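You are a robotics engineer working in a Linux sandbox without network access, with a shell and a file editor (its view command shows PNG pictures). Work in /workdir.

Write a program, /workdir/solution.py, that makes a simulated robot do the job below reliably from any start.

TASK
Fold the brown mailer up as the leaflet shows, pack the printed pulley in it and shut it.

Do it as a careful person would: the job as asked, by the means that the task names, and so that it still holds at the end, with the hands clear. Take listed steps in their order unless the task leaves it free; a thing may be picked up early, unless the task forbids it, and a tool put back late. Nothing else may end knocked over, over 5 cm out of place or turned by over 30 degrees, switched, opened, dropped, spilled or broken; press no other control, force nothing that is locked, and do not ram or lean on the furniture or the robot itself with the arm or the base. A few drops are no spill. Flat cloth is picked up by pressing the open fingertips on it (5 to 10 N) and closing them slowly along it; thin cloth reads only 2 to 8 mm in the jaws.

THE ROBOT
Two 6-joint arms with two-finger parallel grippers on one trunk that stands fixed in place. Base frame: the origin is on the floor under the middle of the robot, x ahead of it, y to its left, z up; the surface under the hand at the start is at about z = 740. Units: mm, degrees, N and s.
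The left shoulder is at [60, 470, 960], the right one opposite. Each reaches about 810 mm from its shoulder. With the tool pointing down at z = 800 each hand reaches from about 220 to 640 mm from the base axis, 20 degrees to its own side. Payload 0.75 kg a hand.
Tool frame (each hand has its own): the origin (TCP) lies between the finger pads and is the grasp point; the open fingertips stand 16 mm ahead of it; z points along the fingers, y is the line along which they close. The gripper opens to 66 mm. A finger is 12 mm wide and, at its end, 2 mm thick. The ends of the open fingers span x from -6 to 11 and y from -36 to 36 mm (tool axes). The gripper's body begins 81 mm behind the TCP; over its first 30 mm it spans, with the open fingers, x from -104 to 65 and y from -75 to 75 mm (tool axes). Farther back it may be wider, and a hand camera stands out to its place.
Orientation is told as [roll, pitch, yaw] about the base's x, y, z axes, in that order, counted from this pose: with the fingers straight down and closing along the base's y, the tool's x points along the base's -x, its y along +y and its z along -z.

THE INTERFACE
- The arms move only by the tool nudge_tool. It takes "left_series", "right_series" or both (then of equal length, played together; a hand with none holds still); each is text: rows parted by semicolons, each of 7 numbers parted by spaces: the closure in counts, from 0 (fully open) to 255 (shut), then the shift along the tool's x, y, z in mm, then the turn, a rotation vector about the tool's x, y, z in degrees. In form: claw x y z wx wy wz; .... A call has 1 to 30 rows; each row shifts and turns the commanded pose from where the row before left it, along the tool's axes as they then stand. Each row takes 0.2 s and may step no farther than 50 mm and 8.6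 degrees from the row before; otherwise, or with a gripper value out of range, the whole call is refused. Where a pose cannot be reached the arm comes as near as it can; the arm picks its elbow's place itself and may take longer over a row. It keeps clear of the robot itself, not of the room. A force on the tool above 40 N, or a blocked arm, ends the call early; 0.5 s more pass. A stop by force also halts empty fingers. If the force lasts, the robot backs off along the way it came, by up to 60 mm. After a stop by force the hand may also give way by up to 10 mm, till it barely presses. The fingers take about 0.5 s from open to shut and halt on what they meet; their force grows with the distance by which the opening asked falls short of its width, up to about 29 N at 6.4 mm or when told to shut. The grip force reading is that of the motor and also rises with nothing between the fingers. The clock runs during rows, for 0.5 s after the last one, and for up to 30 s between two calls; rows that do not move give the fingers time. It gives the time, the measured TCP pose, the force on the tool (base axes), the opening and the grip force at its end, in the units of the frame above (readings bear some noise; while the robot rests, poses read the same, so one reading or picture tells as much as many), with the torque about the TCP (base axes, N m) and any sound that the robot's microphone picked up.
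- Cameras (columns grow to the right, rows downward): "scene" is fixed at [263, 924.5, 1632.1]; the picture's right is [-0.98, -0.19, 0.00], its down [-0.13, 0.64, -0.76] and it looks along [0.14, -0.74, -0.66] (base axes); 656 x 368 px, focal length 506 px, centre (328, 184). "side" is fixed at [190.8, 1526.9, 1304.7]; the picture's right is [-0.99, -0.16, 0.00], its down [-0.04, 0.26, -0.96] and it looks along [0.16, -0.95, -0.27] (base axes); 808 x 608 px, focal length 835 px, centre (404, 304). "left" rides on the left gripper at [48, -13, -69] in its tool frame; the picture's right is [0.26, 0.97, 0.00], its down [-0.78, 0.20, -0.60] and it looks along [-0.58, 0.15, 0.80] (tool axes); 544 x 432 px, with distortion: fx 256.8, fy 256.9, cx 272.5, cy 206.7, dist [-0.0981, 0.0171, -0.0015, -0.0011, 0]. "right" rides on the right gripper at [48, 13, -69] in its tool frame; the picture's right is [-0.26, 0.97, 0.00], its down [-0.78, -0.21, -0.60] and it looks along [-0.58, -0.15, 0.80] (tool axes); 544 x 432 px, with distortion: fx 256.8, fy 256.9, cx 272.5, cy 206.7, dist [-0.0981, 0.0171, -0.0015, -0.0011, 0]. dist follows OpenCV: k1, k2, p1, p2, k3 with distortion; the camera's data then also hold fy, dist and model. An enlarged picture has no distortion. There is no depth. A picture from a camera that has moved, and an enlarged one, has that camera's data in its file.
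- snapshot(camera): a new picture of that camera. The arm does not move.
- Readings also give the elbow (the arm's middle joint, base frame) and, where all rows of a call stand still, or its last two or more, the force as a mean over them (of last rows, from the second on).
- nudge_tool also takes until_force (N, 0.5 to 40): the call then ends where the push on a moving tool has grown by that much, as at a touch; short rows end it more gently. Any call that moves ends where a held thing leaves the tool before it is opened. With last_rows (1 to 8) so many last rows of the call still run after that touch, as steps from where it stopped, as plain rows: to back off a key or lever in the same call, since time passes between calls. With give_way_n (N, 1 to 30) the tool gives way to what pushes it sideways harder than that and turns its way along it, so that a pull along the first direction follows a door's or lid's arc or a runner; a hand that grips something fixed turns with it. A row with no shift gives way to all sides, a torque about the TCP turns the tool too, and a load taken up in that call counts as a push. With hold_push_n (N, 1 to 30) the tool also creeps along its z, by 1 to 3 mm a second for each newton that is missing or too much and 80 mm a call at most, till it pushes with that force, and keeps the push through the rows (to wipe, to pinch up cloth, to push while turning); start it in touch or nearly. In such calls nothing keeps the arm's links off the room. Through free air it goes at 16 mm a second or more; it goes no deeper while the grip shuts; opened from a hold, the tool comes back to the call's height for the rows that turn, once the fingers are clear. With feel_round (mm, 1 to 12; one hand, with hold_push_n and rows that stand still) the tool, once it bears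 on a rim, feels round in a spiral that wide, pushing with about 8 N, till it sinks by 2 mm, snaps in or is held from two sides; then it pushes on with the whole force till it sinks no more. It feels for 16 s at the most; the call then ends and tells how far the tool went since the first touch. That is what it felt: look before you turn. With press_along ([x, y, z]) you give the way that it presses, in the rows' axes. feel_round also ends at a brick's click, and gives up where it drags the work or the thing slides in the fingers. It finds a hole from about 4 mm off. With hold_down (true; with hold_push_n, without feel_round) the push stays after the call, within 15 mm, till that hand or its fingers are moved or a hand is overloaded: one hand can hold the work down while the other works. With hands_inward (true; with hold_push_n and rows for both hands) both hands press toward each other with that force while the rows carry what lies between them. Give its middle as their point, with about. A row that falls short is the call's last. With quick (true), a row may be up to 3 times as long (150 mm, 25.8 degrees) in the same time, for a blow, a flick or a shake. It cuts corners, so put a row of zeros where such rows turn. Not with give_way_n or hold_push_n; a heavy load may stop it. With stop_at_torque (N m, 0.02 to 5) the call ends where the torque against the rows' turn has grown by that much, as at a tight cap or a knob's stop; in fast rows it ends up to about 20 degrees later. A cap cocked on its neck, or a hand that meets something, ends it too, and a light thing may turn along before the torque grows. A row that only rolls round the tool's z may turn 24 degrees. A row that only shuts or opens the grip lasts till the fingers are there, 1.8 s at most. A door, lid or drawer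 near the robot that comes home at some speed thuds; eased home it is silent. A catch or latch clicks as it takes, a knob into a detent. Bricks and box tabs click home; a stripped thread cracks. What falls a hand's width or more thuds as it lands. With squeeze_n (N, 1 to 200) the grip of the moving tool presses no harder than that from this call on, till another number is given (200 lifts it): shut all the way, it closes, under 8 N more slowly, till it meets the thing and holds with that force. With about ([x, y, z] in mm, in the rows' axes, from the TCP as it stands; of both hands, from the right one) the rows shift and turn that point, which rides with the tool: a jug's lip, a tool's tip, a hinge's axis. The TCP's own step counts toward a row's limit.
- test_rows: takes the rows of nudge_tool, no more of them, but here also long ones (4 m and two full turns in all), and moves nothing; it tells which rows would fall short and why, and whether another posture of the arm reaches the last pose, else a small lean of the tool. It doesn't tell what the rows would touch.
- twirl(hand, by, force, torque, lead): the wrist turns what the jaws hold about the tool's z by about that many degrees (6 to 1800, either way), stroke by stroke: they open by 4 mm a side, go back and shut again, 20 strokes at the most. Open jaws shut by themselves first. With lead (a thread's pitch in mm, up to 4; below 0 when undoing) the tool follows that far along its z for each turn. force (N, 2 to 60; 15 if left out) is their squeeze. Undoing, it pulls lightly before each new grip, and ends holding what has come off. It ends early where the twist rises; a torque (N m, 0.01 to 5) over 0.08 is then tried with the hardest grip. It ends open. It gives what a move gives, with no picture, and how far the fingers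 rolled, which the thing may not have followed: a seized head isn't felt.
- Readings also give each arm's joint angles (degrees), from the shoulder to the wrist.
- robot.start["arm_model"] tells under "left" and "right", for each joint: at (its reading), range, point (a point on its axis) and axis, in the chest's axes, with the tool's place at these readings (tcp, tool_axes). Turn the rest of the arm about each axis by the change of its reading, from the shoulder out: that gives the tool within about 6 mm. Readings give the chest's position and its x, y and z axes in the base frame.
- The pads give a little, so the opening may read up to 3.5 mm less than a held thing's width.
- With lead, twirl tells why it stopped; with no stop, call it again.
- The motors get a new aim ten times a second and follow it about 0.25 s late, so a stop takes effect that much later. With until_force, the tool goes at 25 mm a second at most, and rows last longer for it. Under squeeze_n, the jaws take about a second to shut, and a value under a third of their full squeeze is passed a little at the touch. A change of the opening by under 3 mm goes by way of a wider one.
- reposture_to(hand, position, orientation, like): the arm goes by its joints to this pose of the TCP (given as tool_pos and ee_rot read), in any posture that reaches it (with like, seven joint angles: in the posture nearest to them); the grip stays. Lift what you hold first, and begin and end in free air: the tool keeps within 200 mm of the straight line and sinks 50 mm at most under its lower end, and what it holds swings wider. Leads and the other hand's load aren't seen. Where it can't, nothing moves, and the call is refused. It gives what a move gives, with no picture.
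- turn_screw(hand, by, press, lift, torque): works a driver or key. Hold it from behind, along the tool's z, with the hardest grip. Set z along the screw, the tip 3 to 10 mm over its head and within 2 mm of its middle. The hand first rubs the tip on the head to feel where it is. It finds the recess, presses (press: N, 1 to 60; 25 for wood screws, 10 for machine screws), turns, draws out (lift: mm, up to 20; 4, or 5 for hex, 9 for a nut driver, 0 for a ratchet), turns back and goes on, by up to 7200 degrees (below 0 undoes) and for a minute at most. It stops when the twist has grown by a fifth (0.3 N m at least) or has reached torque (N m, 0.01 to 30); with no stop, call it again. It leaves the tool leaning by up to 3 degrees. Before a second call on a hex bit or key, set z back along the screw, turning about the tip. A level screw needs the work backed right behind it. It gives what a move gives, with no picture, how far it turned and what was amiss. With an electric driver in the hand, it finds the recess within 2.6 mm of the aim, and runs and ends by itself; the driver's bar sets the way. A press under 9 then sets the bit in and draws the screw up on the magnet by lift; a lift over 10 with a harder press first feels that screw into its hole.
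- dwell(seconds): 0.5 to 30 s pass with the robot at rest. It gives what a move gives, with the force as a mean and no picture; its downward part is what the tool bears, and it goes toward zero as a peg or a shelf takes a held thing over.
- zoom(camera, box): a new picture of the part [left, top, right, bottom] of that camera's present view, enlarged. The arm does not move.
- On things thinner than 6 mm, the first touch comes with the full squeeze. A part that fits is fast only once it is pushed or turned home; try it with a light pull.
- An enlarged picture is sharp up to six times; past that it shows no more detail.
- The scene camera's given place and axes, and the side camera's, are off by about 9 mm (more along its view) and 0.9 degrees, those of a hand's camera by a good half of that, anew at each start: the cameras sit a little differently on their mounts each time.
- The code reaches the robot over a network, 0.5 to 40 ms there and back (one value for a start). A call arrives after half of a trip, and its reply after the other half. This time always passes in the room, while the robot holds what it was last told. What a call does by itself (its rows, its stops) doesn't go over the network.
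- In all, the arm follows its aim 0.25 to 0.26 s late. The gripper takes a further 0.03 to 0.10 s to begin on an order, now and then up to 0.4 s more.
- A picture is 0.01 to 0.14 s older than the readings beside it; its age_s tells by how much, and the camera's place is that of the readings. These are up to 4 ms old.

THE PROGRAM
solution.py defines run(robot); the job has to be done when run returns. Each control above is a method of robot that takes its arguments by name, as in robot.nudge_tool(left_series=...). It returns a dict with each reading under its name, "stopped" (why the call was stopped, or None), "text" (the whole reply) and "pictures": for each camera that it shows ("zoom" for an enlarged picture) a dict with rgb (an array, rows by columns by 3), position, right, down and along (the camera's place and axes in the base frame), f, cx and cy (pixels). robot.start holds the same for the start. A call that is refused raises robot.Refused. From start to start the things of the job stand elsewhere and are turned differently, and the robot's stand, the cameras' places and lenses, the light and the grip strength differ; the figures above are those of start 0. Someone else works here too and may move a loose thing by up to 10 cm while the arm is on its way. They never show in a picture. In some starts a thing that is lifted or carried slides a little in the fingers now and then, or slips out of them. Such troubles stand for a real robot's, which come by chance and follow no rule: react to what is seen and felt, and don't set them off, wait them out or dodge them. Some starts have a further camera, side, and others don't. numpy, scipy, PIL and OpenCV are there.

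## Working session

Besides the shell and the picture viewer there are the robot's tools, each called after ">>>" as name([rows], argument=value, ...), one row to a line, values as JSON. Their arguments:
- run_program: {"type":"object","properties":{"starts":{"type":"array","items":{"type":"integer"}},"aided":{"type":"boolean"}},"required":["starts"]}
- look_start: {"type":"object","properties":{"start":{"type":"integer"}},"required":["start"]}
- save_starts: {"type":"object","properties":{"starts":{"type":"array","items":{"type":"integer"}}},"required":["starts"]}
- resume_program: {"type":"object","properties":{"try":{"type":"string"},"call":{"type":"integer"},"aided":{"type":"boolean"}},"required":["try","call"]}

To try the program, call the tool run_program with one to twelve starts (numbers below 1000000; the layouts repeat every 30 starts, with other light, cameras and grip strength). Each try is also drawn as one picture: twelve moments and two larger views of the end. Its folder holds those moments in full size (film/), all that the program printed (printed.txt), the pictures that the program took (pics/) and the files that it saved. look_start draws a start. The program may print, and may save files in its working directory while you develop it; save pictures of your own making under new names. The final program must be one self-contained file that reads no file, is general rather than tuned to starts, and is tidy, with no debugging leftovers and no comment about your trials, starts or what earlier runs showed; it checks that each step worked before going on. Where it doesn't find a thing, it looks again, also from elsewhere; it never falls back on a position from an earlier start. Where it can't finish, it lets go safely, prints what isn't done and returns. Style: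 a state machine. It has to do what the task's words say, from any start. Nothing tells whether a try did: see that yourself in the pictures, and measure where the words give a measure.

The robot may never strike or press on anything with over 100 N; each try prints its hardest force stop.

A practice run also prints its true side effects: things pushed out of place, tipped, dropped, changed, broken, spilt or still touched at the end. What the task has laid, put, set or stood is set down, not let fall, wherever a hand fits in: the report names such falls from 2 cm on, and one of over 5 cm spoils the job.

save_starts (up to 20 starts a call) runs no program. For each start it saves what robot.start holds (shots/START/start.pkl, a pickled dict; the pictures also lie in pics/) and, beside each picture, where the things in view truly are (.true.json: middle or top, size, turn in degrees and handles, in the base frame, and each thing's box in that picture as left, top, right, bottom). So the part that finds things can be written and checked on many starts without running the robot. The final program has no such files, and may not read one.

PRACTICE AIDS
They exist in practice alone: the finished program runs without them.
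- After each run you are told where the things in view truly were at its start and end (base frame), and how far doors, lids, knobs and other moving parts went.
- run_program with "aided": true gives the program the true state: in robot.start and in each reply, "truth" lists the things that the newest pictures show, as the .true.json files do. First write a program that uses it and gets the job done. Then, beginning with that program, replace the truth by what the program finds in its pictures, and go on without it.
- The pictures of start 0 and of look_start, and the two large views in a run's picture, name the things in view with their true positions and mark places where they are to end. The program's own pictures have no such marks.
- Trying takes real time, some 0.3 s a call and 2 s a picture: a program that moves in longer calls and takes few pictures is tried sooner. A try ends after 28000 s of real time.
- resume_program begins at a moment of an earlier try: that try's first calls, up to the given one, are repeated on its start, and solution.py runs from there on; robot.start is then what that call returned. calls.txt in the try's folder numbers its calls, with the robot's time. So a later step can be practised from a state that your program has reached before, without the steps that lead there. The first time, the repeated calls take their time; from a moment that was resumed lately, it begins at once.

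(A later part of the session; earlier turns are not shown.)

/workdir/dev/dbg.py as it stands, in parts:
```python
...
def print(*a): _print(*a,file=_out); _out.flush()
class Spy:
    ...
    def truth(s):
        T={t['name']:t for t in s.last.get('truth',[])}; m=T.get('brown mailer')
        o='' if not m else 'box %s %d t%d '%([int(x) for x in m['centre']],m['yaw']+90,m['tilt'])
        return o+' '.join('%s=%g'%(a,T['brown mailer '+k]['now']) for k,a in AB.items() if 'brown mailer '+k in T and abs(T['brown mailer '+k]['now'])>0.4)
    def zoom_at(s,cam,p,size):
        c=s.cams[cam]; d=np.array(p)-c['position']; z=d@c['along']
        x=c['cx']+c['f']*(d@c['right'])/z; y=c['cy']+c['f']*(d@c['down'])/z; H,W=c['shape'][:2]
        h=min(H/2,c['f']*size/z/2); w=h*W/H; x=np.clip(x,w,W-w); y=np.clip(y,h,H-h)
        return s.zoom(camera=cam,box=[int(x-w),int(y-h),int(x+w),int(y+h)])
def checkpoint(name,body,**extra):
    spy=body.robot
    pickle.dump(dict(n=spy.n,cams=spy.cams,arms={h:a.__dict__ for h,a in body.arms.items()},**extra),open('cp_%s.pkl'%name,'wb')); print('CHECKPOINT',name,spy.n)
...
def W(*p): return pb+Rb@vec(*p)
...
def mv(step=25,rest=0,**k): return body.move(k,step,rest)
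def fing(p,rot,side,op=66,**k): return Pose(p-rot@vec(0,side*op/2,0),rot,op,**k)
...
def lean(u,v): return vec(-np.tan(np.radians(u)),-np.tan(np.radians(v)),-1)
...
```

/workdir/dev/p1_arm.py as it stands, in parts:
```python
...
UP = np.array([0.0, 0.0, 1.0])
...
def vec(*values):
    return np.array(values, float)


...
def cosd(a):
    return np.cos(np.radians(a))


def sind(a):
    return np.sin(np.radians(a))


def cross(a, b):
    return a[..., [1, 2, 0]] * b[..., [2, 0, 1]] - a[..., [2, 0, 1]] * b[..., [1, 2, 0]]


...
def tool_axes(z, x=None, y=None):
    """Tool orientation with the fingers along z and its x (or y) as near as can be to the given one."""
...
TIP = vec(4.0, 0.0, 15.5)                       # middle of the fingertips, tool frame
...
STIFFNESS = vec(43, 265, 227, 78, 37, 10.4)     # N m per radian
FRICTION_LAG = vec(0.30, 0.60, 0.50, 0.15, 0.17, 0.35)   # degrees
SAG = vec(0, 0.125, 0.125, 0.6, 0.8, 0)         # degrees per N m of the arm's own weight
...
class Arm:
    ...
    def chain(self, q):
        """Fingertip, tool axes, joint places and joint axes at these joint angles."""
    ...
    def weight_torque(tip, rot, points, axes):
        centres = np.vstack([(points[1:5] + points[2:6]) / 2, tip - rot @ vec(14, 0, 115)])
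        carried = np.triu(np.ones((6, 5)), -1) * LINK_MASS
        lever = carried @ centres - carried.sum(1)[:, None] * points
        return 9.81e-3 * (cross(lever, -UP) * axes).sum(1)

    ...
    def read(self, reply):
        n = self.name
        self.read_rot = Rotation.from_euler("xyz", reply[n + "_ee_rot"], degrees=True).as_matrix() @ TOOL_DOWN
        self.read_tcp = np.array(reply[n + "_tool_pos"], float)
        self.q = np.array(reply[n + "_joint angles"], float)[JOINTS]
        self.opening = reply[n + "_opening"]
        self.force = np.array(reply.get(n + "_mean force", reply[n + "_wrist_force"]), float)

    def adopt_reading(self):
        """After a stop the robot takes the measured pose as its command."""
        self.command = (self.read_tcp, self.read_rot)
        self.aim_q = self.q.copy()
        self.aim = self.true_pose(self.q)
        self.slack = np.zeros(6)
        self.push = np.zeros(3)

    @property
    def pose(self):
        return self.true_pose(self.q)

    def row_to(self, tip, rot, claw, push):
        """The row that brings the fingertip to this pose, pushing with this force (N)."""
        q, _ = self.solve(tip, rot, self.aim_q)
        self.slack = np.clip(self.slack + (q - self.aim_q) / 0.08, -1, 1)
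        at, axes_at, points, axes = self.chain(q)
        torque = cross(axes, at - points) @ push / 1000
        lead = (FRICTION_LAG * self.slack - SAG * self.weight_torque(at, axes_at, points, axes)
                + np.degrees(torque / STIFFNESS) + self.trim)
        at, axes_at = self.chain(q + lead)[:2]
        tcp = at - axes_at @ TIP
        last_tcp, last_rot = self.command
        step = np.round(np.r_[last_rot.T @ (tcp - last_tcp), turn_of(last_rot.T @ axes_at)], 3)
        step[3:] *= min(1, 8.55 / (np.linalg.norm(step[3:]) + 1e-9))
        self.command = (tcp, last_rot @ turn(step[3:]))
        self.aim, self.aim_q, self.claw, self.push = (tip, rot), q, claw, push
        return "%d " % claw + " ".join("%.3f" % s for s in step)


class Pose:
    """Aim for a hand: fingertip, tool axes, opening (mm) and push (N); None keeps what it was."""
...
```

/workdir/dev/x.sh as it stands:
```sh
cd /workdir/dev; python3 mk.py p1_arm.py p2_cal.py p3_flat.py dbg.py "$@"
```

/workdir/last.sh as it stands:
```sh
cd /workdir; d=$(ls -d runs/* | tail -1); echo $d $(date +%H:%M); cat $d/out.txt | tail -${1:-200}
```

```bash
cd /workdir; cat dev/dbg.py; cat dev/e5.py; cat mont.py
```

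```text
import pickle, base64, time
np.set_printoptions(suppress=True,linewidth=200,precision=1)
AB={'front wall':'F','back wall':'B','lid':'lid','tuck flap':'flap','left front ear':'lfe','right front ear':'rfe','left back ear':'lbe','right back ear':'rbe','left outer wall':'lo','left wall top':'lt','left inner wall':'li','right outer wall':'ro','right wall top':'rt','right inner wall':'ri','left lid wing':'lw','right lid wing':'rw'}
_out=open('out.txt','w')
_print=print; STRICT=True
def print(*a): _print(*a,file=_out); _out.flush()
class Spy:
    def __init__(s,robot,n=0): s._r=robot; s.start=robot.start; s.Refused=robot.Refused; s.n=n; s.log=[]; s.last=robot.start
    def __getattr__(s,name):
        def f(**k):
            r=getattr(s._r,name)(**k); s.n+=1; s.last=r; s.log.append((s.n,name,k,dict(r)))
            for key in r:
                if 'sound' in key or 'hear' in key or 'short' in key or 'reach' in key: print('  #',s.n,key,r[key])
                if 'reach' in key and STRICT: raise RuntimeError('reach')
            return r
        return f
    def truth(s):
        T={t['name']:t for t in s.last.get('truth',[])}; m=T.get('brown mailer')
        o='' if not m else 'box %s %d t%d '%([int(x) for x in m['centre']],m['yaw']+90,m['tilt'])
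        return o+' '.join('%s=%g'%(a,T['brown mailer '+k]['now']) for k,a in AB.items() if 'brown mailer '+k in T and abs(T['brown mailer '+k]['now'])>0.4)
    def zoom_at(s,cam,p,size):
        c=s.cams[cam]; d=np.array(p)-c['position']; z=d@c['along']
        x=c['cx']+c['f']*(d@c['right'])/z; y=c['cy']+c['f']*(d@c['down'])/z; H,W=c['shape'][:2]
        h=min(H/2,c['f']*size/z/2); w=h*W/H; x=np.clip(x,w,W-w); y=np.clip(y,h,H-h)
        return s.zoom(camera=cam,box=[int(x-w),int(y-h),int(x+w),int(y+h)])
def checkpoint(name,body,**extra):
    spy=body.robot
    pickle.dump(dict(n=spy.n,cams=spy.cams,arms={h:a.__dict__ for h,a in body.arms.items()},**extra),open('cp_%s.pkl'%name,'wb')); print('CHECKPOINT',name,spy.n)
def begin(robot):
    S=pickle.loads(base64.b64decode(STATE)) if 'STATE' in globals() else None
    spy=Spy(robot,S['n'] if S else 0)
    if S is None:
        spy.cams={k:{**{a:b for a,b in c.items() if a!='rgb'},'shape':c['rgb'].shape} for k,c in robot.start['pictures'].items()}
        return Body(spy),spy,None
    body=Body.__new__(Body); body.robot=spy; body.reply=robot.start; body.arms={}; spy.cams=S['cams']
    for h,d in S['arms'].items(): a=Arm.__new__(Arm); a.__dict__.update(d); body.arms[h]=a
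    return body,spy,S
def finish(spy): pickle.dump(spy.log,open('log.pkl','wb'))
def setup(robot):
    global body,spy,S,pb,Rb,L,R,place
    body,spy,S=begin(robot); L,R=body.arms['left'],body.arms['right']
    if S: place=S['place']; pb,Rb=place_of(place)
def W(*p): return pb+Rb@vec(*p)
def rep(t=''): print(t,'#%d'%spy.n,'L',Rb.T@(L.pose[0]-pb),L.force,'R',Rb.T@(R.pose[0]-pb),R.force,spy.truth())
def mv(step=25,rest=0,**k): return body.move(k,step,rest)
def fing(p,rot,side,op=66,**k): return Pose(p-rot@vec(0,side*op/2,0),rot,op,**k)
def run(robot):
    setup(robot)
    try: exp()
    except Exception:
        import traceback; print(traceback.format_exc())
    finally: checkpoint("end",body,place=place); finish(spy)
def lean(u,v): return vec(-np.tan(np.radians(u)),-np.tan(np.radians(v)),-1)
def cal():
    global place,pb,Rb
    m={t['name']:t for t in spy.start['truth']}['brown mailer']
    place=calibrate(body,vec(*m['centre'][:2],m['yaw']+90)); checkpoint('cal',body,place=place); pb,Rb=place_of(place)
def exp():
    Rl=Rb@tool_axes(lean(-5,35),x=[0,1,0]); Rr=Rb@tool_axes(lean(0,-20),x=[-1,0,0])
    mv(left=[Pose(W(65,55,40),Rl,66),Pose(W(65,55,12))],right=Pose(W(-116,-40,40),Rr,0))
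    F=lambda u,z: Pose(W(u-5,-40,z))
    mv(left=[Pose(W(65,55,5)),Pose(push=-20*UP)],right=[F(-112,8),F(-112,1)],step=3); rep()
    checkpoint('hold',body,place=place)
    for u in(-109,-106,-103): mv(right=F(u,1),step=2); rep(u)
    arc=lambda r,a,o=0: F(-54-r*cosd(a)-o*sind(a),max(1.5,1.4+r*sind(a)-o*cosd(a)))
    for a in range(10,71,10): mv(right=arc(48,a),step=3); rep(a)
    mv(right=[arc(60,60),arc(62,30),arc(60,5)],step=8); rep('rel')
    if 'F=' not in spy.truth(): return
    for A in (90,110,130,150,170,180):
        mv(right=[arc(55,15),arc(50,30),arc(45,45)]+[arc(42,a,2) for a in range(60,A+1,10)],step=8); rep(A)
        if A==180:
            spy.zoom_at('side',W(-50,0,50),250)
        mv(right=[arc(43,a,2) for a in range(A,39,-20)]+[arc(55,8)],step=12); rep('rel')
    for t in (3,10,30):
        mv(right=[arc(42,a,2) for a in range(40,A+1,10)],step=8); rep(A); spy.dwell(seconds=t)
        mv(right=[arc(43,a,2) for a in range(A,39,-20)]+[arc(55,8)],step=12); rep('rel %d'%t)
    spy.dwell(seconds=20); rep('20s')
    spy.zoom_at('side',W(-50,0,50),250)
import sys,glob
from PIL import Image,ImageDraw
def mont(files,out,cols=4,w=480,crop=None):
    ims=[Image.open(f).convert('RGB') for f in files]
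    if crop: ims=[i.crop(crop) for i in ims]
    h=max(int(i.height*w/i.width) for i in ims)
    W=Image.new('RGB',(w*cols,h*((len(ims)+cols-1)//cols)))
    for k,(i,f) in enumerate(zip(ims,files)):
        i=i.resize((w,int(i.height*w/i.width)),Image.LANCZOS); ImageDraw.Draw(i).text((3,3),f.split('/')[-1],fill=(255,255,0)); W.paste(i,(w*(k%cols),h*(k//cols)))
    W.save(out)
if __name__=='__main__':
    mont(sys.argv[3:],'/workdir/pics/m.png',int(sys.argv[1]),int(sys.argv[2]))
```

View /workdir/pics/leaflet.png

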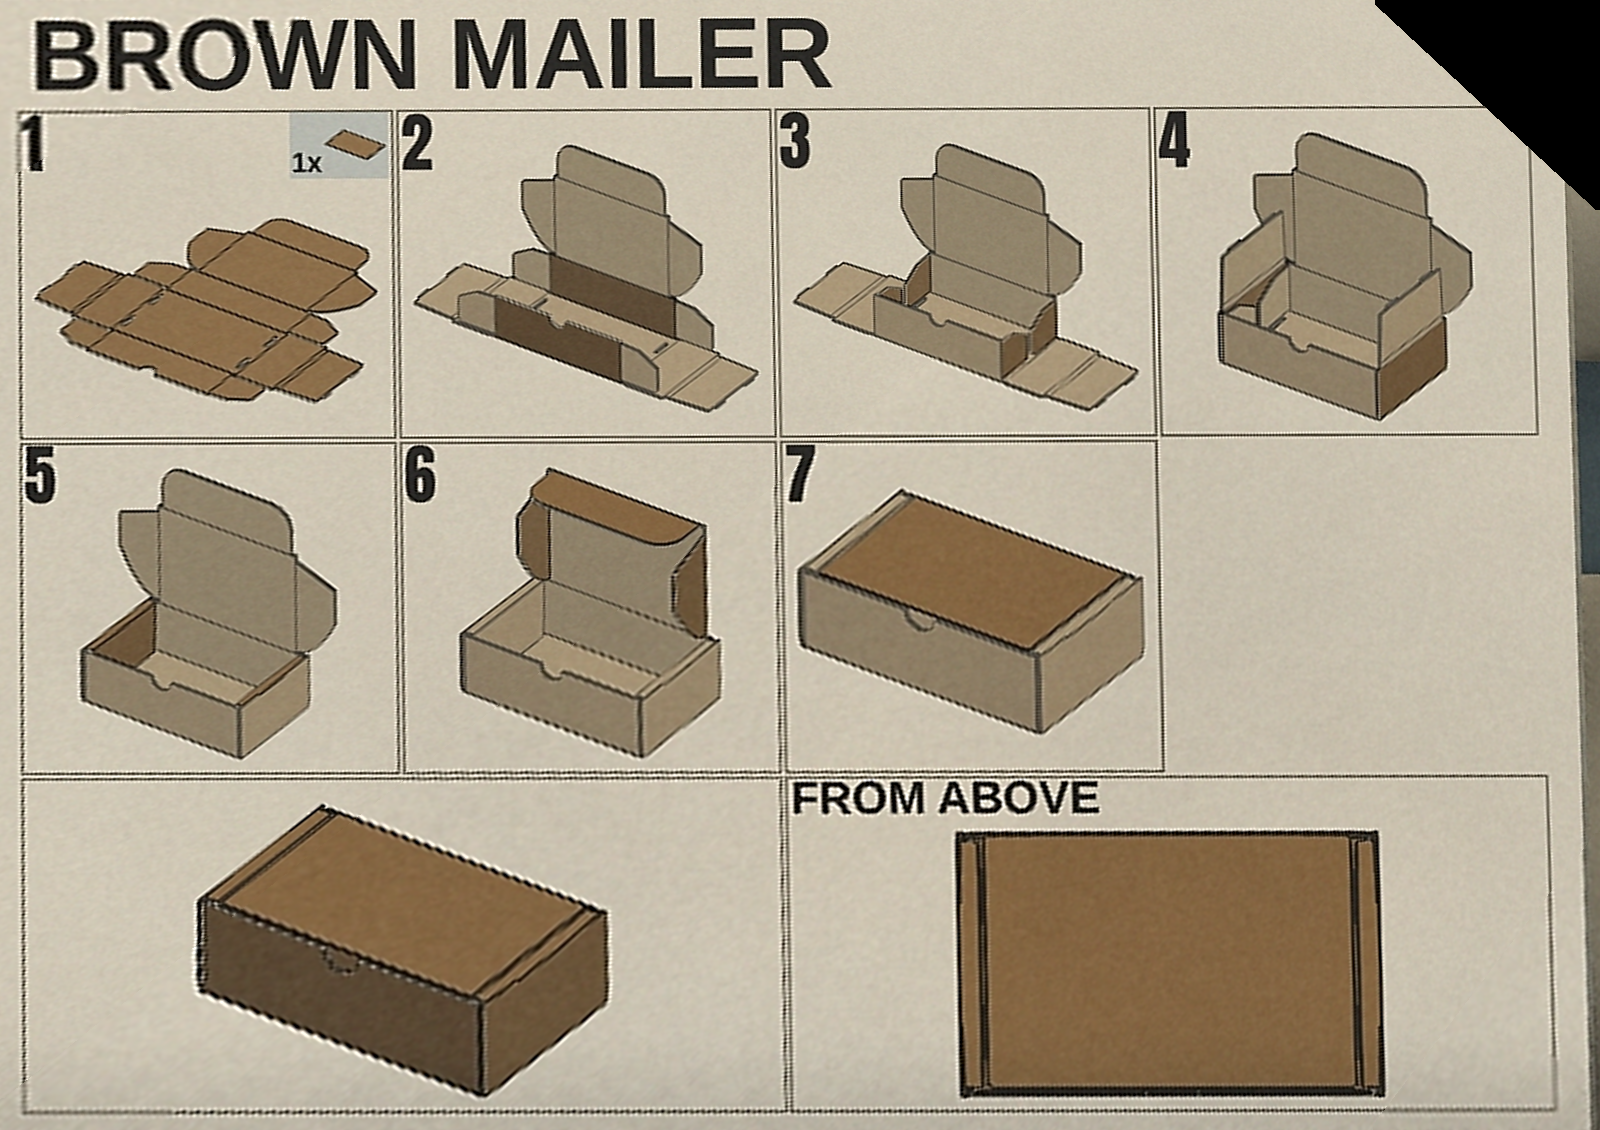

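```bash
cd /workdir; python3 mont.py 2 800 shots/1/pics/*side.png shots/1/pics/*scene.png shots/14/pics/*side.png shots/8/pics/*scene.png; cat dev/mk.py; ls runs/010_start1 runs/010_start1/film; python3 -c "
import json,glob
f=glob.glob('shots/1/pics/*scene*.true.json')[0]
d=json.load(open(f))
print(type(d))
for t in (d if isinstance(d,list) else d['things']): print(str(t)[:330])
"
```

```text
import sys,base64,pickle
o=''
for f in sys.argv[1:]:
    if f.endswith('.pkl'):
        b=open(f,'rb').read(); o+='\nSTATE=%r\n'%base64.b64encode(b); print('resume at call',pickle.loads(b)['n'])
    else: o+=open('/workdir/dev/'+f).read()
open('/workdir/solution.py','w').write(o); compile(o,'s','exec')
runs/010_start1:
calls.txt
cp_end.pkl
cp_hold.pkl
film
film.png
log.pkl
out.txt
pics
printed.txt
solution.py

runs/010_start1/film:
00_0s.png
01_13s.png
02_19s.png
03_30s.png
04_41s.png
05_55s.png
06_62s.png
07_77s.png
08_93s.png
09_116s.png
10_147s.png
11_172s.png
<class 'dict'>
{'name': 'brown mailer', 'centre': [393.0, 18.0, 741.0], 'size': [176.0, 108.0, 3.0], 'yaw': -96.0, 'tilt': 0, 'foot_top_z': [740.0, 743.0], 'box': [289, 244, 358, 327]}
{'name': 'printed pulley', 'centre': [562.0, 301.0, 756.0], 'size': [48.0, 48.0, 24.0], 'yaw': 72.0, 'tilt': 0, 'foot_top_z': [744.0, 768.0], 'box': [363, 159, 385, 180]}
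{'name': 'brown mailer inside', 'top': [397.0, 17.0, 743.0], 'size': [132.0, 81.0], 'yaw': -96.0}
{'name': 'brown mailer right front ear', 'centre': [304.0, -83.0, 741.0], 'handles': [[306.0, -101.0, 741.0]], 'moves': 'turns', 'axis': [-1.0, 0.1, 0.0], 'pivot': [304.0, -59.0, 741.0], 'now': -0.0, 'shut_open': [90.0, 0.0], 'box': [260, 325, 290, 355]}
{'name': 'brown mailer right outer wall', 'centre': [382.0, -97.0, 741.0], 'moves': 'turns', 'axis': [-1.0, 0.1, 0.0], 'pivot': [384.0, -70.0, 741.0], 'now': -0.0, 'shut_open': [90.0, 0.0], 'box': [291, 322, 363, 358]}
{'name': 'brown mailer right wall top', 'centre': [379.0, -127.0, 741.0], 'moves': 'turns', 'axis': [-1.0, 0.1, 0.0], 'pivot': [379.0, -123.0, 741.0], 'now': 0.0, 'shut_open': [90.0, 0.0], 'box': [294, 351, 361, 360]}
{'name': 'brown mailer right inner wall', 'centre': [376.0, -156.0, 741.0], 'handles': [[374.0, -174.0, 741.0]], 'moves': 'turns', 'axis': [-1.0, 0.1, 0.0], 'pivot': [378.0, -130.0, 741.0], 'now': 0.0, 'shut_open': [90.0, 0.0], 'box': [294, 355, 362, 368]}
{'name': 'brown mailer front wall', 'centre': [313.0, 25.0, 741.0], 'moves': 'turns', 'axis': [0.1, 1.0, 0.0], 'pivot': [339.0, 23.0, 741.0], 'now': 0.0, 'shut_open': [90.0, 0.0], 'box': [259, 248, 291, 328]}
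{'name': 'brown mailer right back ear', 'centre': [461.0, -98.0, 741.0], 'handles': [[455.0, -116.0, 741.0]], 'moves': 'turns', 'axis': [-1.0, 0.1, 0.0], 'pivot': [465.0, -75.0, 741.0], 'now': 0.0, 'shut_open': [90.0, 0.0], 'box': [359, 318, 389, 348]}
{'name': 'brown mailer back wall', 'centre': [473.0, 10.0, 741.0], 'moves': 'turns', 'axis': [-0.1, -1.0, 0.0], 'pivot': [447.0, 12.0, 741.0], 'now': -0.0, 'shut_open': [90.0, 0.0], 'box': [346, 243, 389, 321]}
{'name': 'brown mailer left inner wall', 'centre': [410.0, 191.0, 741.0], 'handles': [[411.0, 209.0, 741.0]], 'moves': 'turns', 'axis': [1.0, -0.1, 0.0], 'pivot': [407.0, 165.0, 741.0], 'now': 0.0, 'shut_open': [90.0, 0.0], 'box': [290, 205, 341, 224]}
{'name': 'brown mailer left wall top', 'centre': [407.0, 162.0, 741.0], 'moves': 'turns', 'axis': [1.0, -0.1, 0.0], 'pivot': [406.0, 158.0, 741.0], 'now': 0.0, 'shut_open': [90.0, 0.0], 'box': [301, 222, 341, 227]}
{'name': 'brown mailer left front ear', 'centre': [325.0, 133.0, 741.0], 'handles': [[330.0, 151.0, 741.0]], 'moves': 'turns', 'axis': [1.0, -0.1, 0.0], 'pivot': [320.0, 110.0, 741.0], 'now': -0.0, 'shut_open': [90.0, 0.0], 'box': [262, 230, 288, 250]}
{'name': 'brown mailer left outer wall', 'centre': [404.0, 132.0, 741.0], 'moves': 'turns', 'axis': [1.0, -0.1, 0.0], 'pivot': [401.0, 105.0, 741.0], 'now': -0.0, 'shut_open': [90.0, 0.0], 'box': [288, 224, 346, 247]}
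{'name': 'brown mailer right lid wing', 'centre': [543.0, -94.0, 741.0], 'handles': [[553.0, -112.0, 741.0]], 'moves': 'turns', 'axis': [-1.0, 0.1, 0.0], 'pivot': [542.0, -74.0, 741.0], 'now': 0.0, 'shut_open': [90.0, 0.0], 'box': [390, 310, 446, 336]}
{'name': 'brown mailer lid', 'centre': [552.0, 2.0, 741.0], 'moves': 'turns', 'axis': [-0.1, -1.0, 0.0], 'pivot': [499.0, 7.0, 741.0], 'now': -0.0, 'shut_open': [90.0, 0.0], 'box': [374, 243, 450, 315]}
```

View /workdir/pics/m.png

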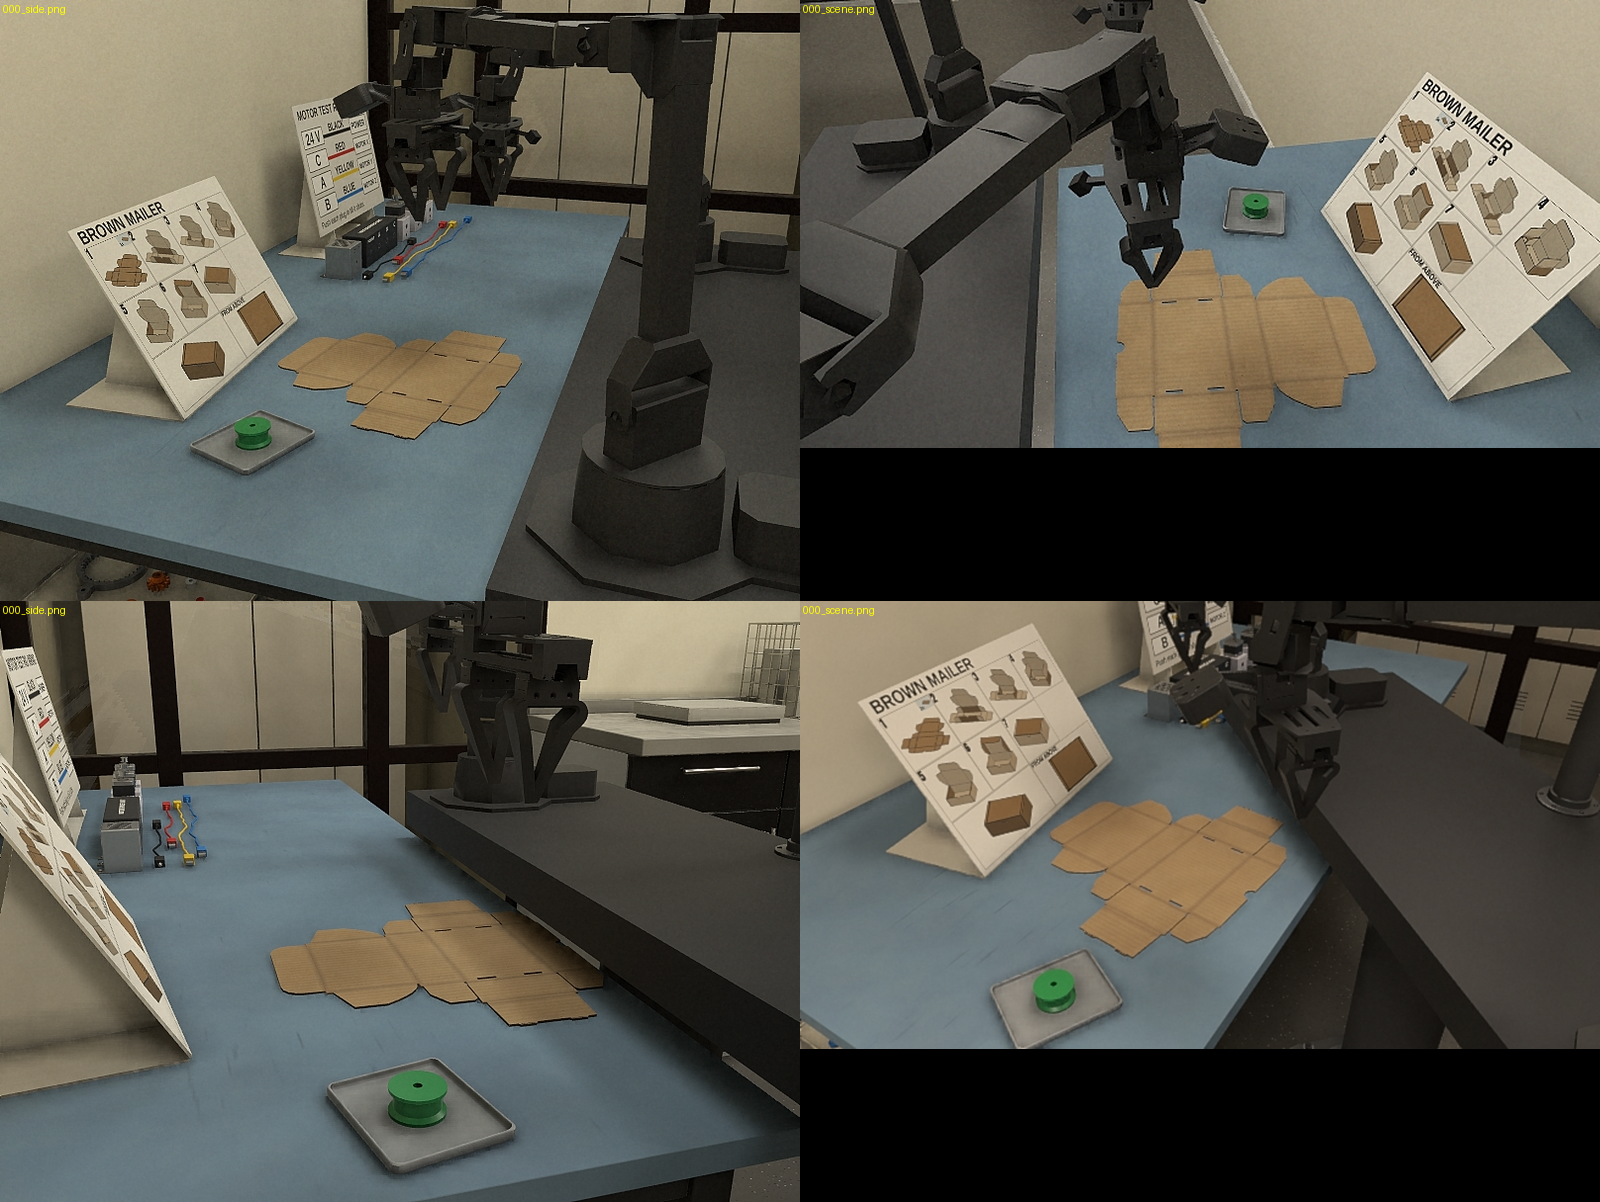

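```bash
cd /workdir/dev; cat > e6.py <<'E'
def exp():
    Rr=Rb@tool_axes(lean(-12,-5),x=[0,-1,0]); s=-np.sign((Rb.T@Rr)[0,1]); OP=40
    F=lambda u,z,push=(0,0,0): fing(W(u,-40,z),Rr,s,OP,push=Rb@vec(*push))
    def at(): t,r=R.pose; return Rb.T@(t+r@vec(0,s*R.opening/2,0)-pb)
    def rp(t): print(t,'#%d'%spy.n,at(),'dq',R.q-R.aim_q,'F',R.force,spy.truth())
    mv(right=[Pose(W(-110,-40,30)),F(-112,30)])
    mv(right=F(-112,5),step=8); rp('a')
    mv(right=F(-112,0,(0,0,-3)),step=2); rp('touch'); z0=at()[2]
    mv(right=F(-112,z0+.8),step=2); rp('up')
    mv(right=[F(-107,z0+.8),F(-107,z0+.8,(6,0,0))],step=2,rest=2); rp('in')
    u0=at()[0]
    def arc(r,a,o=0,fr=0,ft=0): return F(-54-r*cosd(a)-o*sind(a),z0+.8+r*sind(a)-o*cosd(a),(fr*cosd(a)+ft*sind(a),0,-fr*sind(a)+ft*cosd(a)))
    for a in (4,8,14,20,30,40,50,60): mv(right=arc(-54-u0,a,0,6 if a<35 else 3,1),step=2); rp(a)
    checkpoint('up',body,place=place)
    spy.zoom_at('side',W(-50,0,50),250); spy.snapshot(camera='right')
E
sh x.sh e6.py ../runs/010_start1/cp_hold.pkl
```

```text
resume at call 22
```

>>> resume_program(try="010_start1", call=22, aided=true)

```text
start 1: the program ran to its end; ended at 47 s after 15 calls; force stops 0; side effects: po box is still touched; picture: runs/011_start1/film.png
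truly, at the start (base frame, mm): brown mailer middle [393.0, 18.0, 741.0], turned -96.0 degrees; printed pulley middle [562.0, 301.0, 756.0], turned 72.0 degrees; brown mailer inside top [397.0, 17.0, 743.0], turned -96.0 degrees; brown mailer right front ear middle [304.0, -83.0, 741.0], turned to -0.0 degrees (shut 90.0, open 0.0); brown mailer right outer wall middle [382.0, -97.0, 741.0], turned to -0.0 degrees (shut 90.0, open 0.0); brown mailer right wall top middle [379.0, -127.0, 741.0], turned to 0.0 degrees (shut 90.0, open 0.0); brown mailer right inner wall middle [376.0, -156.0, 741.0], turned to 0.0 degrees (shut 90.0, open 0.0); brown mailer front wall middle [313.0, 25.0, 741.0], turned to 0.0 degrees (shut 90.0, open 0.0); brown mailer right back ear middle [461.0, -98.0, 741.0], turned to 0.0 degrees (shut 90.0, open 0.0); brown mailer back wall middle [473.0, 10.0, 741.0], turned to -0.0 degrees (shut 90.0, open 0.0); brown mailer left inner wall middle [410.0, 191.0, 741.0], turned to 0.0 degrees (shut 90.0, open 0.0); brown mailer left wall top middle [407.0, 162.0, 741.0], turned to 0.0 degrees (shut 90.0, open 0.0); brown mailer left front ear middle [325.0, 133.0, 741.0], turned to -0.0 degrees (shut 90.0, open 0.0); brown mailer left outer wall middle [404.0, 132.0, 741.0], turned to -0.0 degrees (shut 90.0, open 0.0); brown mailer right lid wing middle [543.0, -94.0, 741.0], turned to 0.0 degrees (shut 90.0, open 0.0); brown mailer lid middle [552.0, 2.0, 741.0], turned to -0.0 degrees (shut 90.0, open 0.0)
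truly, at the end (base frame, mm): brown mailer middle [393.0, 17.0, 741.0], turned -96.0 degrees; printed pulley middle [562.0, 301.0, 756.0], turned 72.0 degrees; brown mailer inside top [397.0, 17.0, 743.0], turned -96.0 degrees; brown mailer left back ear middle [482.0, 118.0, 741.0], turned to 0.0 degrees (shut 90.0, open 0.0); brown mailer back wall middle [473.0, 10.0, 741.0], turned to 0.0 degrees (shut 90.0, open 0.0); brown mailer front wall middle [313.0, 25.0, 742.0], turned to -0.0 degrees (shut 90.0, open 0.0); brown mailer right outer wall middle [382.0, -97.0, 742.0], turned to -0.0 degrees (shut 90.0, open 0.0); brown mailer right front ear middle [304.0, -83.0, 742.0], turned to -0.0 degrees (shut 90.0, open 0.0); brown mailer left outer wall middle [404.0, 132.0, 741.0], turned to 0.0 degrees (shut 90.0, open 0.0); brown mailer left lid wing middle [562.0, 98.0, 742.0], turned to 0.0 degrees (shut 90.0, open 0.0); brown mailer left wall top middle [407.0, 162.0, 742.0], turned to -0.0 degrees (shut 90.0, open 0.0); brown mailer right wall top middle [379.0, -127.0, 742.0], turned to -0.0 degrees (shut 90.0, open 0.0); brown mailer lid middle [552.0, 2.0, 742.0], turned to -0.0 degrees (shut 90.0, open 0.0); brown mailer right back ear middle [461.0, -98.0, 742.0], turned to -0.0 degrees (shut 90.0, open 0.0); brown mailer left inner wall middle [410.0, 191.0, 742.0], turned to -0.0 degrees (shut 90.0, open 0.0); brown mailer right inner wall middle [376.0, -156.0, 742.0], turned to -0.0 degrees (shut 90.0, open 0.0)
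truly, parts that move: brown mailer right front ear turns from 90 (shut) to 0 (open) degrees: -0 at the start, -0 to -0 on the way, -0 at the end; brown mailer right outer wall turns from 90 (shut) to 0 (open) degrees: -0 at the start, -0 to -0 on the way, -0 at the end; brown mailer right wall top turns from 90 (shut) to 0 (open) degrees: 0 at the start, 0 to 0 on the way, -0 at the end; brown mailer right inner wall turns from 90 (shut) to 0 (open) degrees: 0 at the start, 0 to 0 on the way, -0 at the end; brown mailer front wall turns from 90 (shut) to 0 (open) degrees: 0 at the start, 0 to 0 on the way, -0 at the end; brown mailer right back ear turns from 90 (shut) to 0 (open) degrees: 0 at the start, 0 to 0 on the way, -0 at the end; brown mailer back wall turns from 90 (shut) to 0 (open) degrees: -0 at the start, -0 to -0 on the way, 0 at the end; brown mailer left inner wall turns from 90 (shut) to 0 (open) degrees: 0 at the start, 0 to 0 on the way, -0 at the end
```

```bash
sh /workdir/last.sh
```

```text
runs/011_start1 15:07
a #24 [-112.5  -38.8    6.8] dq [ 0.1 -0.3  0.3 -0.  -0.4 -0.1] F [ 0.3 -0.4  1.6] box [393, 17, 741] -6 t0 
touch #25 [-112.9  -40.2    2.4] dq [ 0.1 -0.4  0.3  0.1  0.  -0.3] F [-1.6 -3.4  8.3] box [393, 17, 741] -6 t0 
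up #26 [-114.   -42.5    2.2] dq [ 0.2 -0.   0.3 -0.1  0.4 -0. ] F [ 0.7  1.3 -1.7] box [393, 17, 741] -6 t0 
in #27 [-70.5 -50.3   5.9] dq [-4.1  0.  -0.5 -0.4 -0.3 -0.4] F [-2.2 -3.5  1.2] box [393, 17, 741] -6 t0 
4 #28 [-34.2 -51.2  11.3] dq [-3.9 -0.4 -0.7 -0.4 -0.1 -0.7] F [-3.7 -5.5  2.8] box [393, 17, 741] -6 t0 
8 #29 [-33.9 -51.1  12.1] dq [-3.9 -0.3 -0.8 -0.4  0.1 -0.6] F [-1.8 -2.2 -1.7] box [393, 17, 741] -6 t0 
14 #30 [-33.7 -50.4  12.2] dq [-3.9 -0.1 -0.8 -0.5 -0.3 -0.6] F [-0.5  1.8 -1.9] box [393, 17, 741] -6 t0 
20 #31 [-33.8 -50.8  12.2] dq [-3.8  0.1 -0.7 -0.5 -0.5 -0.5] F [ 1.4  2.9 -2.6] box [393, 17, 741] -6 t0 
30 #32 [-35.7 -52.2  12.2] dq [-3.7  0.3 -0.7 -0.1 -0.1 -0.6] F [-0.7  1.  -3.3] box [393, 17, 741] -6 t0 
40 #33 [-45.6 -47.6  13.4] dq [-2.3  0.3 -0.5 -0.2 -0.1 -0.4] F [ 0.6  0.9 -2.3] box [393, 17, 741] -6 t0 
50 #34 [-45.6 -48.   15.2] dq [-2.1  0.2 -0.2 -0.3 -0.1 -0.1] F [-0.9  0.2 -3.1] box [393, 17, 741] -6 t0 
60 #35 [-46.8 -46.7  17.2] dq [-1.9  0.2 -0.4  0.2  0.2 -0.5] F [-0.5 -0.9 -3.3] box [393, 17, 741] -6 t0 
CHECKPOINT up 35
CHECKPOINT end 37
```

```bash
cd /workdir/dev; cat > e7.py <<'E'
def exp():
    mv(right=Pose(W(-110,-40,30)))
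    for name,tilt,OP,xd in (('shut45',45,0,[-1,0,0]),('open15',15,66,[-1,0,0]),('open35',35,66,[-1,0,0]),('open55',55,66,[-1,0,0]),('x40',40,0,[0,-1,0])):
        Rr=Rb@tool_axes(lean(0,-tilt),x=xd); s=-np.sign((Rb.T@Rr)[1,1]) if OP else 0
        F=lambda v,z,push=(0,0,0): fing(W(-76,v,z),Rr,s,OP,push=Rb@vec(*push))
        def at(): t,r=R.pose; return Rb.T@(t+r@vec(0,s*OP/2,0)-pb)
        def rp(t): print(name,t,at(),'F',R.force,spy.truth())
        mv(right=[F(-146,25)]); mv(right=F(-146,8),step=8)
        mv(right=F(-146,0,(0,0,-3)),step=2); rp('touch'); z0=at()[2]
        for dz in (-1,0,1,2,3):
            mv(right=[F(-146,z0+6),F(-146,z0+dz),F(-141,z0+dz)],step=3); a0=at()
            mv(right=[F(-132,z0+dz)],step=3); a1=at()
            mv(right=[F(-132,z0+dz+9)],step=3); rp('dz %d %s %s'%(dz,a0,a1))
            mv(right=F(-146,z0+10),step=8)
E
sh x.sh e7.py ../runs/010_start1/cp_hold.pkl
```

```text
resume at call 22
```

>>> resume_program(try="010_start1", call=22, aided=true)

```text
start 1: the program ran to its end; ended at 175 s after 116 calls; force stops 1, the hardest at 43 N; side effects: po box is still touched; picture: runs/012_start1/film.png
truly, at the start (base frame, mm): brown mailer middle [393.0, 18.0, 741.0], turned -96.0 degrees; printed pulley middle [562.0, 301.0, 756.0], turned 72.0 degrees; brown mailer inside top [397.0, 17.0, 743.0], turned -96.0 degrees; brown mailer right front ear middle [304.0, -83.0, 741.0], turned to -0.0 degrees (shut 90.0, open 0.0); brown mailer right outer wall middle [382.0, -97.0, 741.0], turned to -0.0 degrees (shut 90.0, open 0.0); brown mailer right wall top middle [379.0, -127.0, 741.0], turned to 0.0 degrees (shut 90.0, open 0.0); brown mailer right inner wall middle [376.0, -156.0, 741.0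], turned to 0.0 degrees (shut 90.0, open 0.0); brown mailer front wall middle [313.0, 25.0, 741.0], turned to 0.0 degrees (shut 90.0, open 0.0); brown mailer right back ear middle [461.0, -98.0, 741.0], turned to 0.0 degrees (shut 90.0, open 0.0); brown mailer back wall middle [473.0, 10.0, 741.0], turned to -0.0 degrees (shut 90.0, open 0.0); brown mailer left inner wall middle [410.0, 191.0, 741.0], turned to 0.0 degrees (shut 90.0, open 0.0); brown mailer left wall top middle [407.0, 162.0, 741.0], turned to 0.0 degrees (shut 90.0, open 0.0); brown mailer left front ear middle [325.0, 133.0, 741.0], turned to -0.0 degrees (shut 90.0, open 0.0); brown mailer left outer wall middle [404.0, 132.0, 741.0], turned to -0.0 degrees (shut 90.0, open 0.0); brown mailer right lid wing middle [543.0, -94.0, 741.0], turned to 0.0 degrees (shut 90.0, open 0.0); brown mailer lid middle [552.0, 2.0, 741.0], turned to -0.0 degrees (shut 90.0, open 0.0)
truly, at the end (base frame, mm): brown mailer middle [392.0, 19.0, 741.0], turned -97.0 degrees; printed pulley middle [562.0, 301.0, 756.0], turned 72.0 degrees; brown mailer inside top [396.0, 18.0, 743.0], turned -97.0 degrees; brown mailer left back ear middle [483.0, 117.0, 742.0], turned to 0.1 degrees (shut 90.0, open 0.0); brown mailer right front ear middle [300.0, -80.0, 742.0], turned to 0.8 degrees (shut 90.0, open 0.0); brown mailer back wall middle [472.0, 9.0, 742.0], turned to 0.0 degrees (shut 90.0, open 0.0); brown mailer right wall top middle [374.0, -125.0, 742.0], turned to -0.0 degrees (shut 90.0, open 0.0); brown mailer right inner wall middle [371.0, -154.0, 742.0], turned to -0.0 degrees (shut 90.0, open 0.0); brown mailer right outer wall middle [378.0, -96.0, 742.0], turned to 0.2 degrees (shut 90.0, open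 0.0); brown mailer left outer wall middle [406.0, 133.0, 742.0], turned to 0.1 degrees (shut 90.0, open 0.0); brown mailer left lid wing middle [563.0, 95.0, 742.0], turned to 0.0 degrees (shut 90.0, open 0.0); brown mailer left wall top middle [409.0, 162.0, 742.0], turned to -0.0 degrees (shut 90.0, open 0.0); brown mailer lid middle [550.0, -1.0, 742.0], turned to -0.0 degrees (shut 90.0, open 0.0); brown mailer left inner wall middle [413.0, 191.0, 742.0], turned to -0.0 degrees (shut 90.0, open 0.0); brown mailer front wall middle [312.0, 28.0, 742.0], turned to 0.0 degrees (shut 90.0, open 0.0); brown mailer left front ear middle [326.0, 136.0, 742.0], turned to 0.0 degrees (shut 90.0, open 0.0)
truly, parts that move: brown mailer right front ear turns from 90 (shut) to 0 (open) degrees: -0 at the start, -0.1 to 7.1 on the way, 0.8 at the end; brown mailer right outer wall turns from 90 (shut) to 0 (open) degrees: -0 at the start, -0 to 0.2 on the way, 0.2 at the end; brown mailer right wall top turns from 90 (shut) to 0 (open) degrees: 0 at the start, 0 to 0 on the way, -0 at the end; brown mailer right inner wall turns from 90 (shut) to 0 (open) degrees: 0 at the start, 0 to 0 on the way, -0 at the end; brown mailer front wall turns from 90 (shut) to 0 (open) degrees: 0 at the start, 0 to 0 on the way, 0 at the end; brown mailer right back ear turns from 90 (shut) to 0 (open) degrees: 0 at the start, 0 to 0 on the way, -0 at the end; brown mailer back wall turns from 90 (shut) to 0 (open) degrees: -0 at the start, -0 to 0.1 on the way, 0 at the end; brown mailer left inner wall turns from 90 (shut) to 0 (open) degrees: 0 at the start, 0 to 0 on the way, -0 at the end
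```

```bash
sh /workdir/last.sh
```

```text
runs/012_start1 15:13
shut45 touch [ -74.8 -145.8    1. ] F [-5.8 -8.5 12.5] box [393, 17, 741] -6 t0 
shut45 dz -1 [ -73.7 -144.2    0.9] [ -69.6 -138.7    1.3] [ -73.4 -136.2    5.1] F [ 2.2 -1.8  0. ] box [392, 18, 741] -6 t0 rfe=4.7
shut45 dz 0 [ -75.6 -139.     2. ] [ -74.8 -135.7    1. ] [ -76.2 -135.7    5.8] F [ 2.8 -1.6 -4.3] box [391, 19, 741] -7 t0 rfe=6
shut45 dz 1 [ -76.  -139.     2.6] [ -75.4 -134.1    3.2] [ -77.5 -131.8   10.4] F [ 1.5  1.4 -4.6] box [391, 19, 741] -7 t0 
shut45 dz 2 [ -74.8 -138.6    3.9] [ -75.7 -133.7    2.9] [ -75.9 -131.2   11.5] F [ 3.   1.5 -3.5] box [391, 19, 741] -7 t0 
shut45 dz 3 [ -75.5 -139.4    5. ] [ -76.3 -130.5    5. ] [ -77.2 -131.    13.4] F [ 2.2  2.  -3.6] box [391, 19, 741] -7 t0 
open15 touch [ -78.1 -147.9    1.2] F [-2.5 -4.5 11.4] box [391, 19, 741] -7 t0 
open15 dz -1 [ -77.3 -146.3    1.7] [ -74.8 -141.2    1.8] [ -76.3 -130.5    8. ] F [-0.5 -0.4 -3.2] box [391, 19, 741] -7 t0 
open15 dz 0 [ -75.2 -144.3    1.7] [ -76.  -133.5    1.1] [ -76.5 -132.8    7.4] F [ 0.  -1.6 -3.3] box [391, 19, 741] -7 t0 rfe=7.1
open15 dz 1 [ -75.2 -138.8    2.3] [ -75.9 -133.2    1.5] [ -76.1 -130.6    9.8] F [-1.  -0.6 -3.8] box [391, 19, 741] -7 t0 rfe=0.9
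open15 dz 2 [ -75.8 -140.     2.6] [ -76.  -133.4    1.9] [ -76.  -130.6   11.3] F [ 0.3 -0.8 -3.4] box [391, 19, 741] -7 t0 rfe=1.2
open15 dz 3 [ -75.5 -139.8    4. ] [ -75.5 -132.9    3.4] [ -75.8 -128.2   12.6] F [ 0.9  0.7 -3.4] box [391, 19, 741] -7 t0 rfe=0.9
open35 touch [ -75.6 -145.9    1.3] F [ -8.8 -13.5  20.2] box [391, 19, 741] -7 t0 rfe=0.9
move stopped: stopped in row 3 (right hand): the force on the tool passed its limit at 43 N (the readings are from after the stop); the commanded pose is now the measured one
open35 dz -1 [ -75.  -146.     1.6] [ -75.  -144.7    2. ] [ -72.5 -127.8   17.8] F [ 0.3 -0.9 -3.2] box [391, 19, 741] -7 t0 rfe=0.9
open35 dz 0 [ -72.5 -135.8    9.5] [ -72.5 -127.5    8.9] [ -74.1 -126.5   18. ] F [ 3.   2.4 -3.6] box [391, 19, 741] -7 t0 rfe=0.9
open35 dz 1 [ -71.8 -136.2    9.8] [ -72.8 -127.4    9.6] [ -72.4 -127.2   19.3] F [ 2.   1.3 -3.6] box [391, 19, 741] -7 t0 rfe=0.9
open35 dz 2 [ -72.  -135.9   11.1] [ -72.7 -127.1   12. ] [ -73.9 -126.4   20.1] F [ 2.2  2.3 -2.8] box [391, 19, 741] -7 t0 rfe=0.8
open35 dz 3 [ -72.2 -136.4   11.8] [ -71.7 -127.7   12.1] [ -73.7 -127.    19.9] F [ 1.   2.2 -4.3] box [392, 19, 741] -7 t0 rfe=0.8
open55 touch [ -72.6 -142.8    3.7] F [-3.  -0.6  2.6] box [392, 19, 741] -7 t0 rfe=0.8
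open55 dz -1 [ -72.9 -135.8   10.3] [ -72.3 -126.4   10.9] [ -73.7 -127.6   19.1] F [ 1.4  1.6 -4. ] box [392, 19, 741] -7 t0 rfe=0.8
open55 dz 0 [ -73.  -134.8   11.4] [ -72.9 -126.4   11.4] [ -74.8 -127.4   19.4] F [ 2.1  1.2 -3.8] box [392, 19, 741] -7 t0 rfe=0.8
open55 dz 1 [ -72.4 -135.4   11.8] [ -72.8 -126.1   12.1] [ -74.9 -127.5   19.8] F [ 2.4  1.5 -4.1] box [392, 19, 741] -7 t0 rfe=0.8
open55 dz 2 [ -73.1 -135.9   12.9] [ -72.6 -127.    13.2] [ -73.7 -127.2   21.2] F [ 1.8  0.9 -3.6] box [392, 19, 741] -7 t0 rfe=0.8
open55 dz 3 [ -72.  -135.6   14.7] [ -72.2 -127.    14.1] [ -74.2 -127.4   22.2] F [ 2.7  1.8 -3.8] box [392, 19, 741] -7 t0 rfe=0.8
x40 touch [ -73.  -142.2    4.6] F [-1.3 -1.1  2.9] box [392, 19, 741] -7 t0 rfe=0.8
x40 dz -1 [ -71.6 -136.5   11.2] [ -72.1 -128.    10.5] [ -73.3 -128.5   19.1] F [ 2.3  2.7 -4.4] box [392, 19, 741] -7 t0 rfe=0.8
x40 dz 0 [ -73.  -135.    12.2] [ -73.  -127.5   12. ] [ -74.  -129.1   20.1] F [ 2.1  1.8 -4.9] box [392, 19, 741] -7 t0 rfe=0.8
x40 dz 1 [ -72.4 -136.4   13.4] [ -72.4 -127.6   13.2] [ -73.1 -128.2   21.2] F [ 3.5  2.1 -4.3] box [392, 19, 741] -7 t0 rfe=0.8
x40 dz 2 [ -73.3 -136.1   14.4] [ -72.9 -127.8   14.3] [ -72.8 -128.7   22.3] F [ 2.4  0.5 -3.9] box [392, 19, 741] -7 t0 rfe=0.8
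x40 dz 3 [ -73.  -136.7   15. ] [ -73.  -128.3   14.7] [ -74.  -128.2   23.4] F [ 3.3  1.  -4.4] box [392, 19, 741] -7 t0 rfe=0.8
CHECKPOINT end 138
```

```bash
cd /workdir/dev; python3 - <<'E'
s=open('p1_arm.py').read()
s=s.replace('''        self.command = (self.read_tcp, self.read_rot)
        self.aim_q''','''        at, axes_at = self.chain(self.q - SAG * self.weight_torque(*self.chain(self.q)))[:2]
        self.command = (at - axes_at @ TIP, axes_at)
        self.aim_q''')
s=s.replace('''    def row_to(''','''    @property
    def felt(self):
        """The force that the fingertip exerts, from how far the soft joints lag behind their aim."""
        at, _, points, axes = self.chain(self.q)
        levers = cross(axes, at - points) / 1000
        torque = STIFFNESS * np.radians(self.aim_q + self.trim - self.q) + levers @ self.push
        doubt = STIFFNESS * np.radians(FRICTION_LAG)
        return np.linalg.lstsq(levers / doubt[:, None], torque / doubt, rcond=None)[0]

    def row_to(''')
open('p1_arm.py','w').write(s)
E
cat > e8.py <<'E'
def exp():
    mv(right=Pose(W(-110,-100,40)),left=[Pose(push=0*UP),Pose(W(65,55,30))])
    Rl=Rb@tool_axes(lean(-5,40),x=[0,1,0]); OP=66
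    Rr=Rb@tool_axes(lean(0,-20),x=[-1,0,0]); s=-np.sign((Rb.T@Rr)[1,1])
    F=lambda v,z,push=(0,0,0): fing(W(-76,v,z),Rr,s,OP,push=Rb@vec(*push))
    def at(): t,r=R.pose; return Rb.T@(t+r@vec(0,s*OP/2,0)-pb)
    def rp(t): print(t,'#%d'%spy.n,at(),'felt',Rb.T@R.felt,spy.truth())
    mv(left=[Pose(W(-12,10,30),Rl,66),Pose(W(-12,10,12))],right=F(-146,25)); rp('free')
    mv(left=[Pose(W(-12,10,5)),Pose(push=-20*UP)],right=F(-146,6),step=3); rp('free'); print(Rb.T@L.felt,L.force)
    checkpoint('hold',body,place=place)
    mv(right=[F(-146,2.5),F(-140,2.5)],step=3); rp('near')
    mv(right=[F(-134,2.5)],step=2); rp('in')
    mv(right=[F(-128,2.5)],step=2); rp('in')
    def arc(r,a,o=0): return F(-85-r*cosd(a)-o*sind(a),2.5+r*sind(a)-o*cosd(a))
    for a in (5,10,15,20,25,30,40,50,60,70): mv(right=arc(43,a),step=2); rp(a)
    checkpoint('up',body,place=place)
    spy.zoom_at('scene',W(-76,-110,30),150); spy.snapshot(camera='right')
E
sh x.sh e8.py ../runs/010_start1/cp_hold.pkl
```

```text
resume at call 22
```

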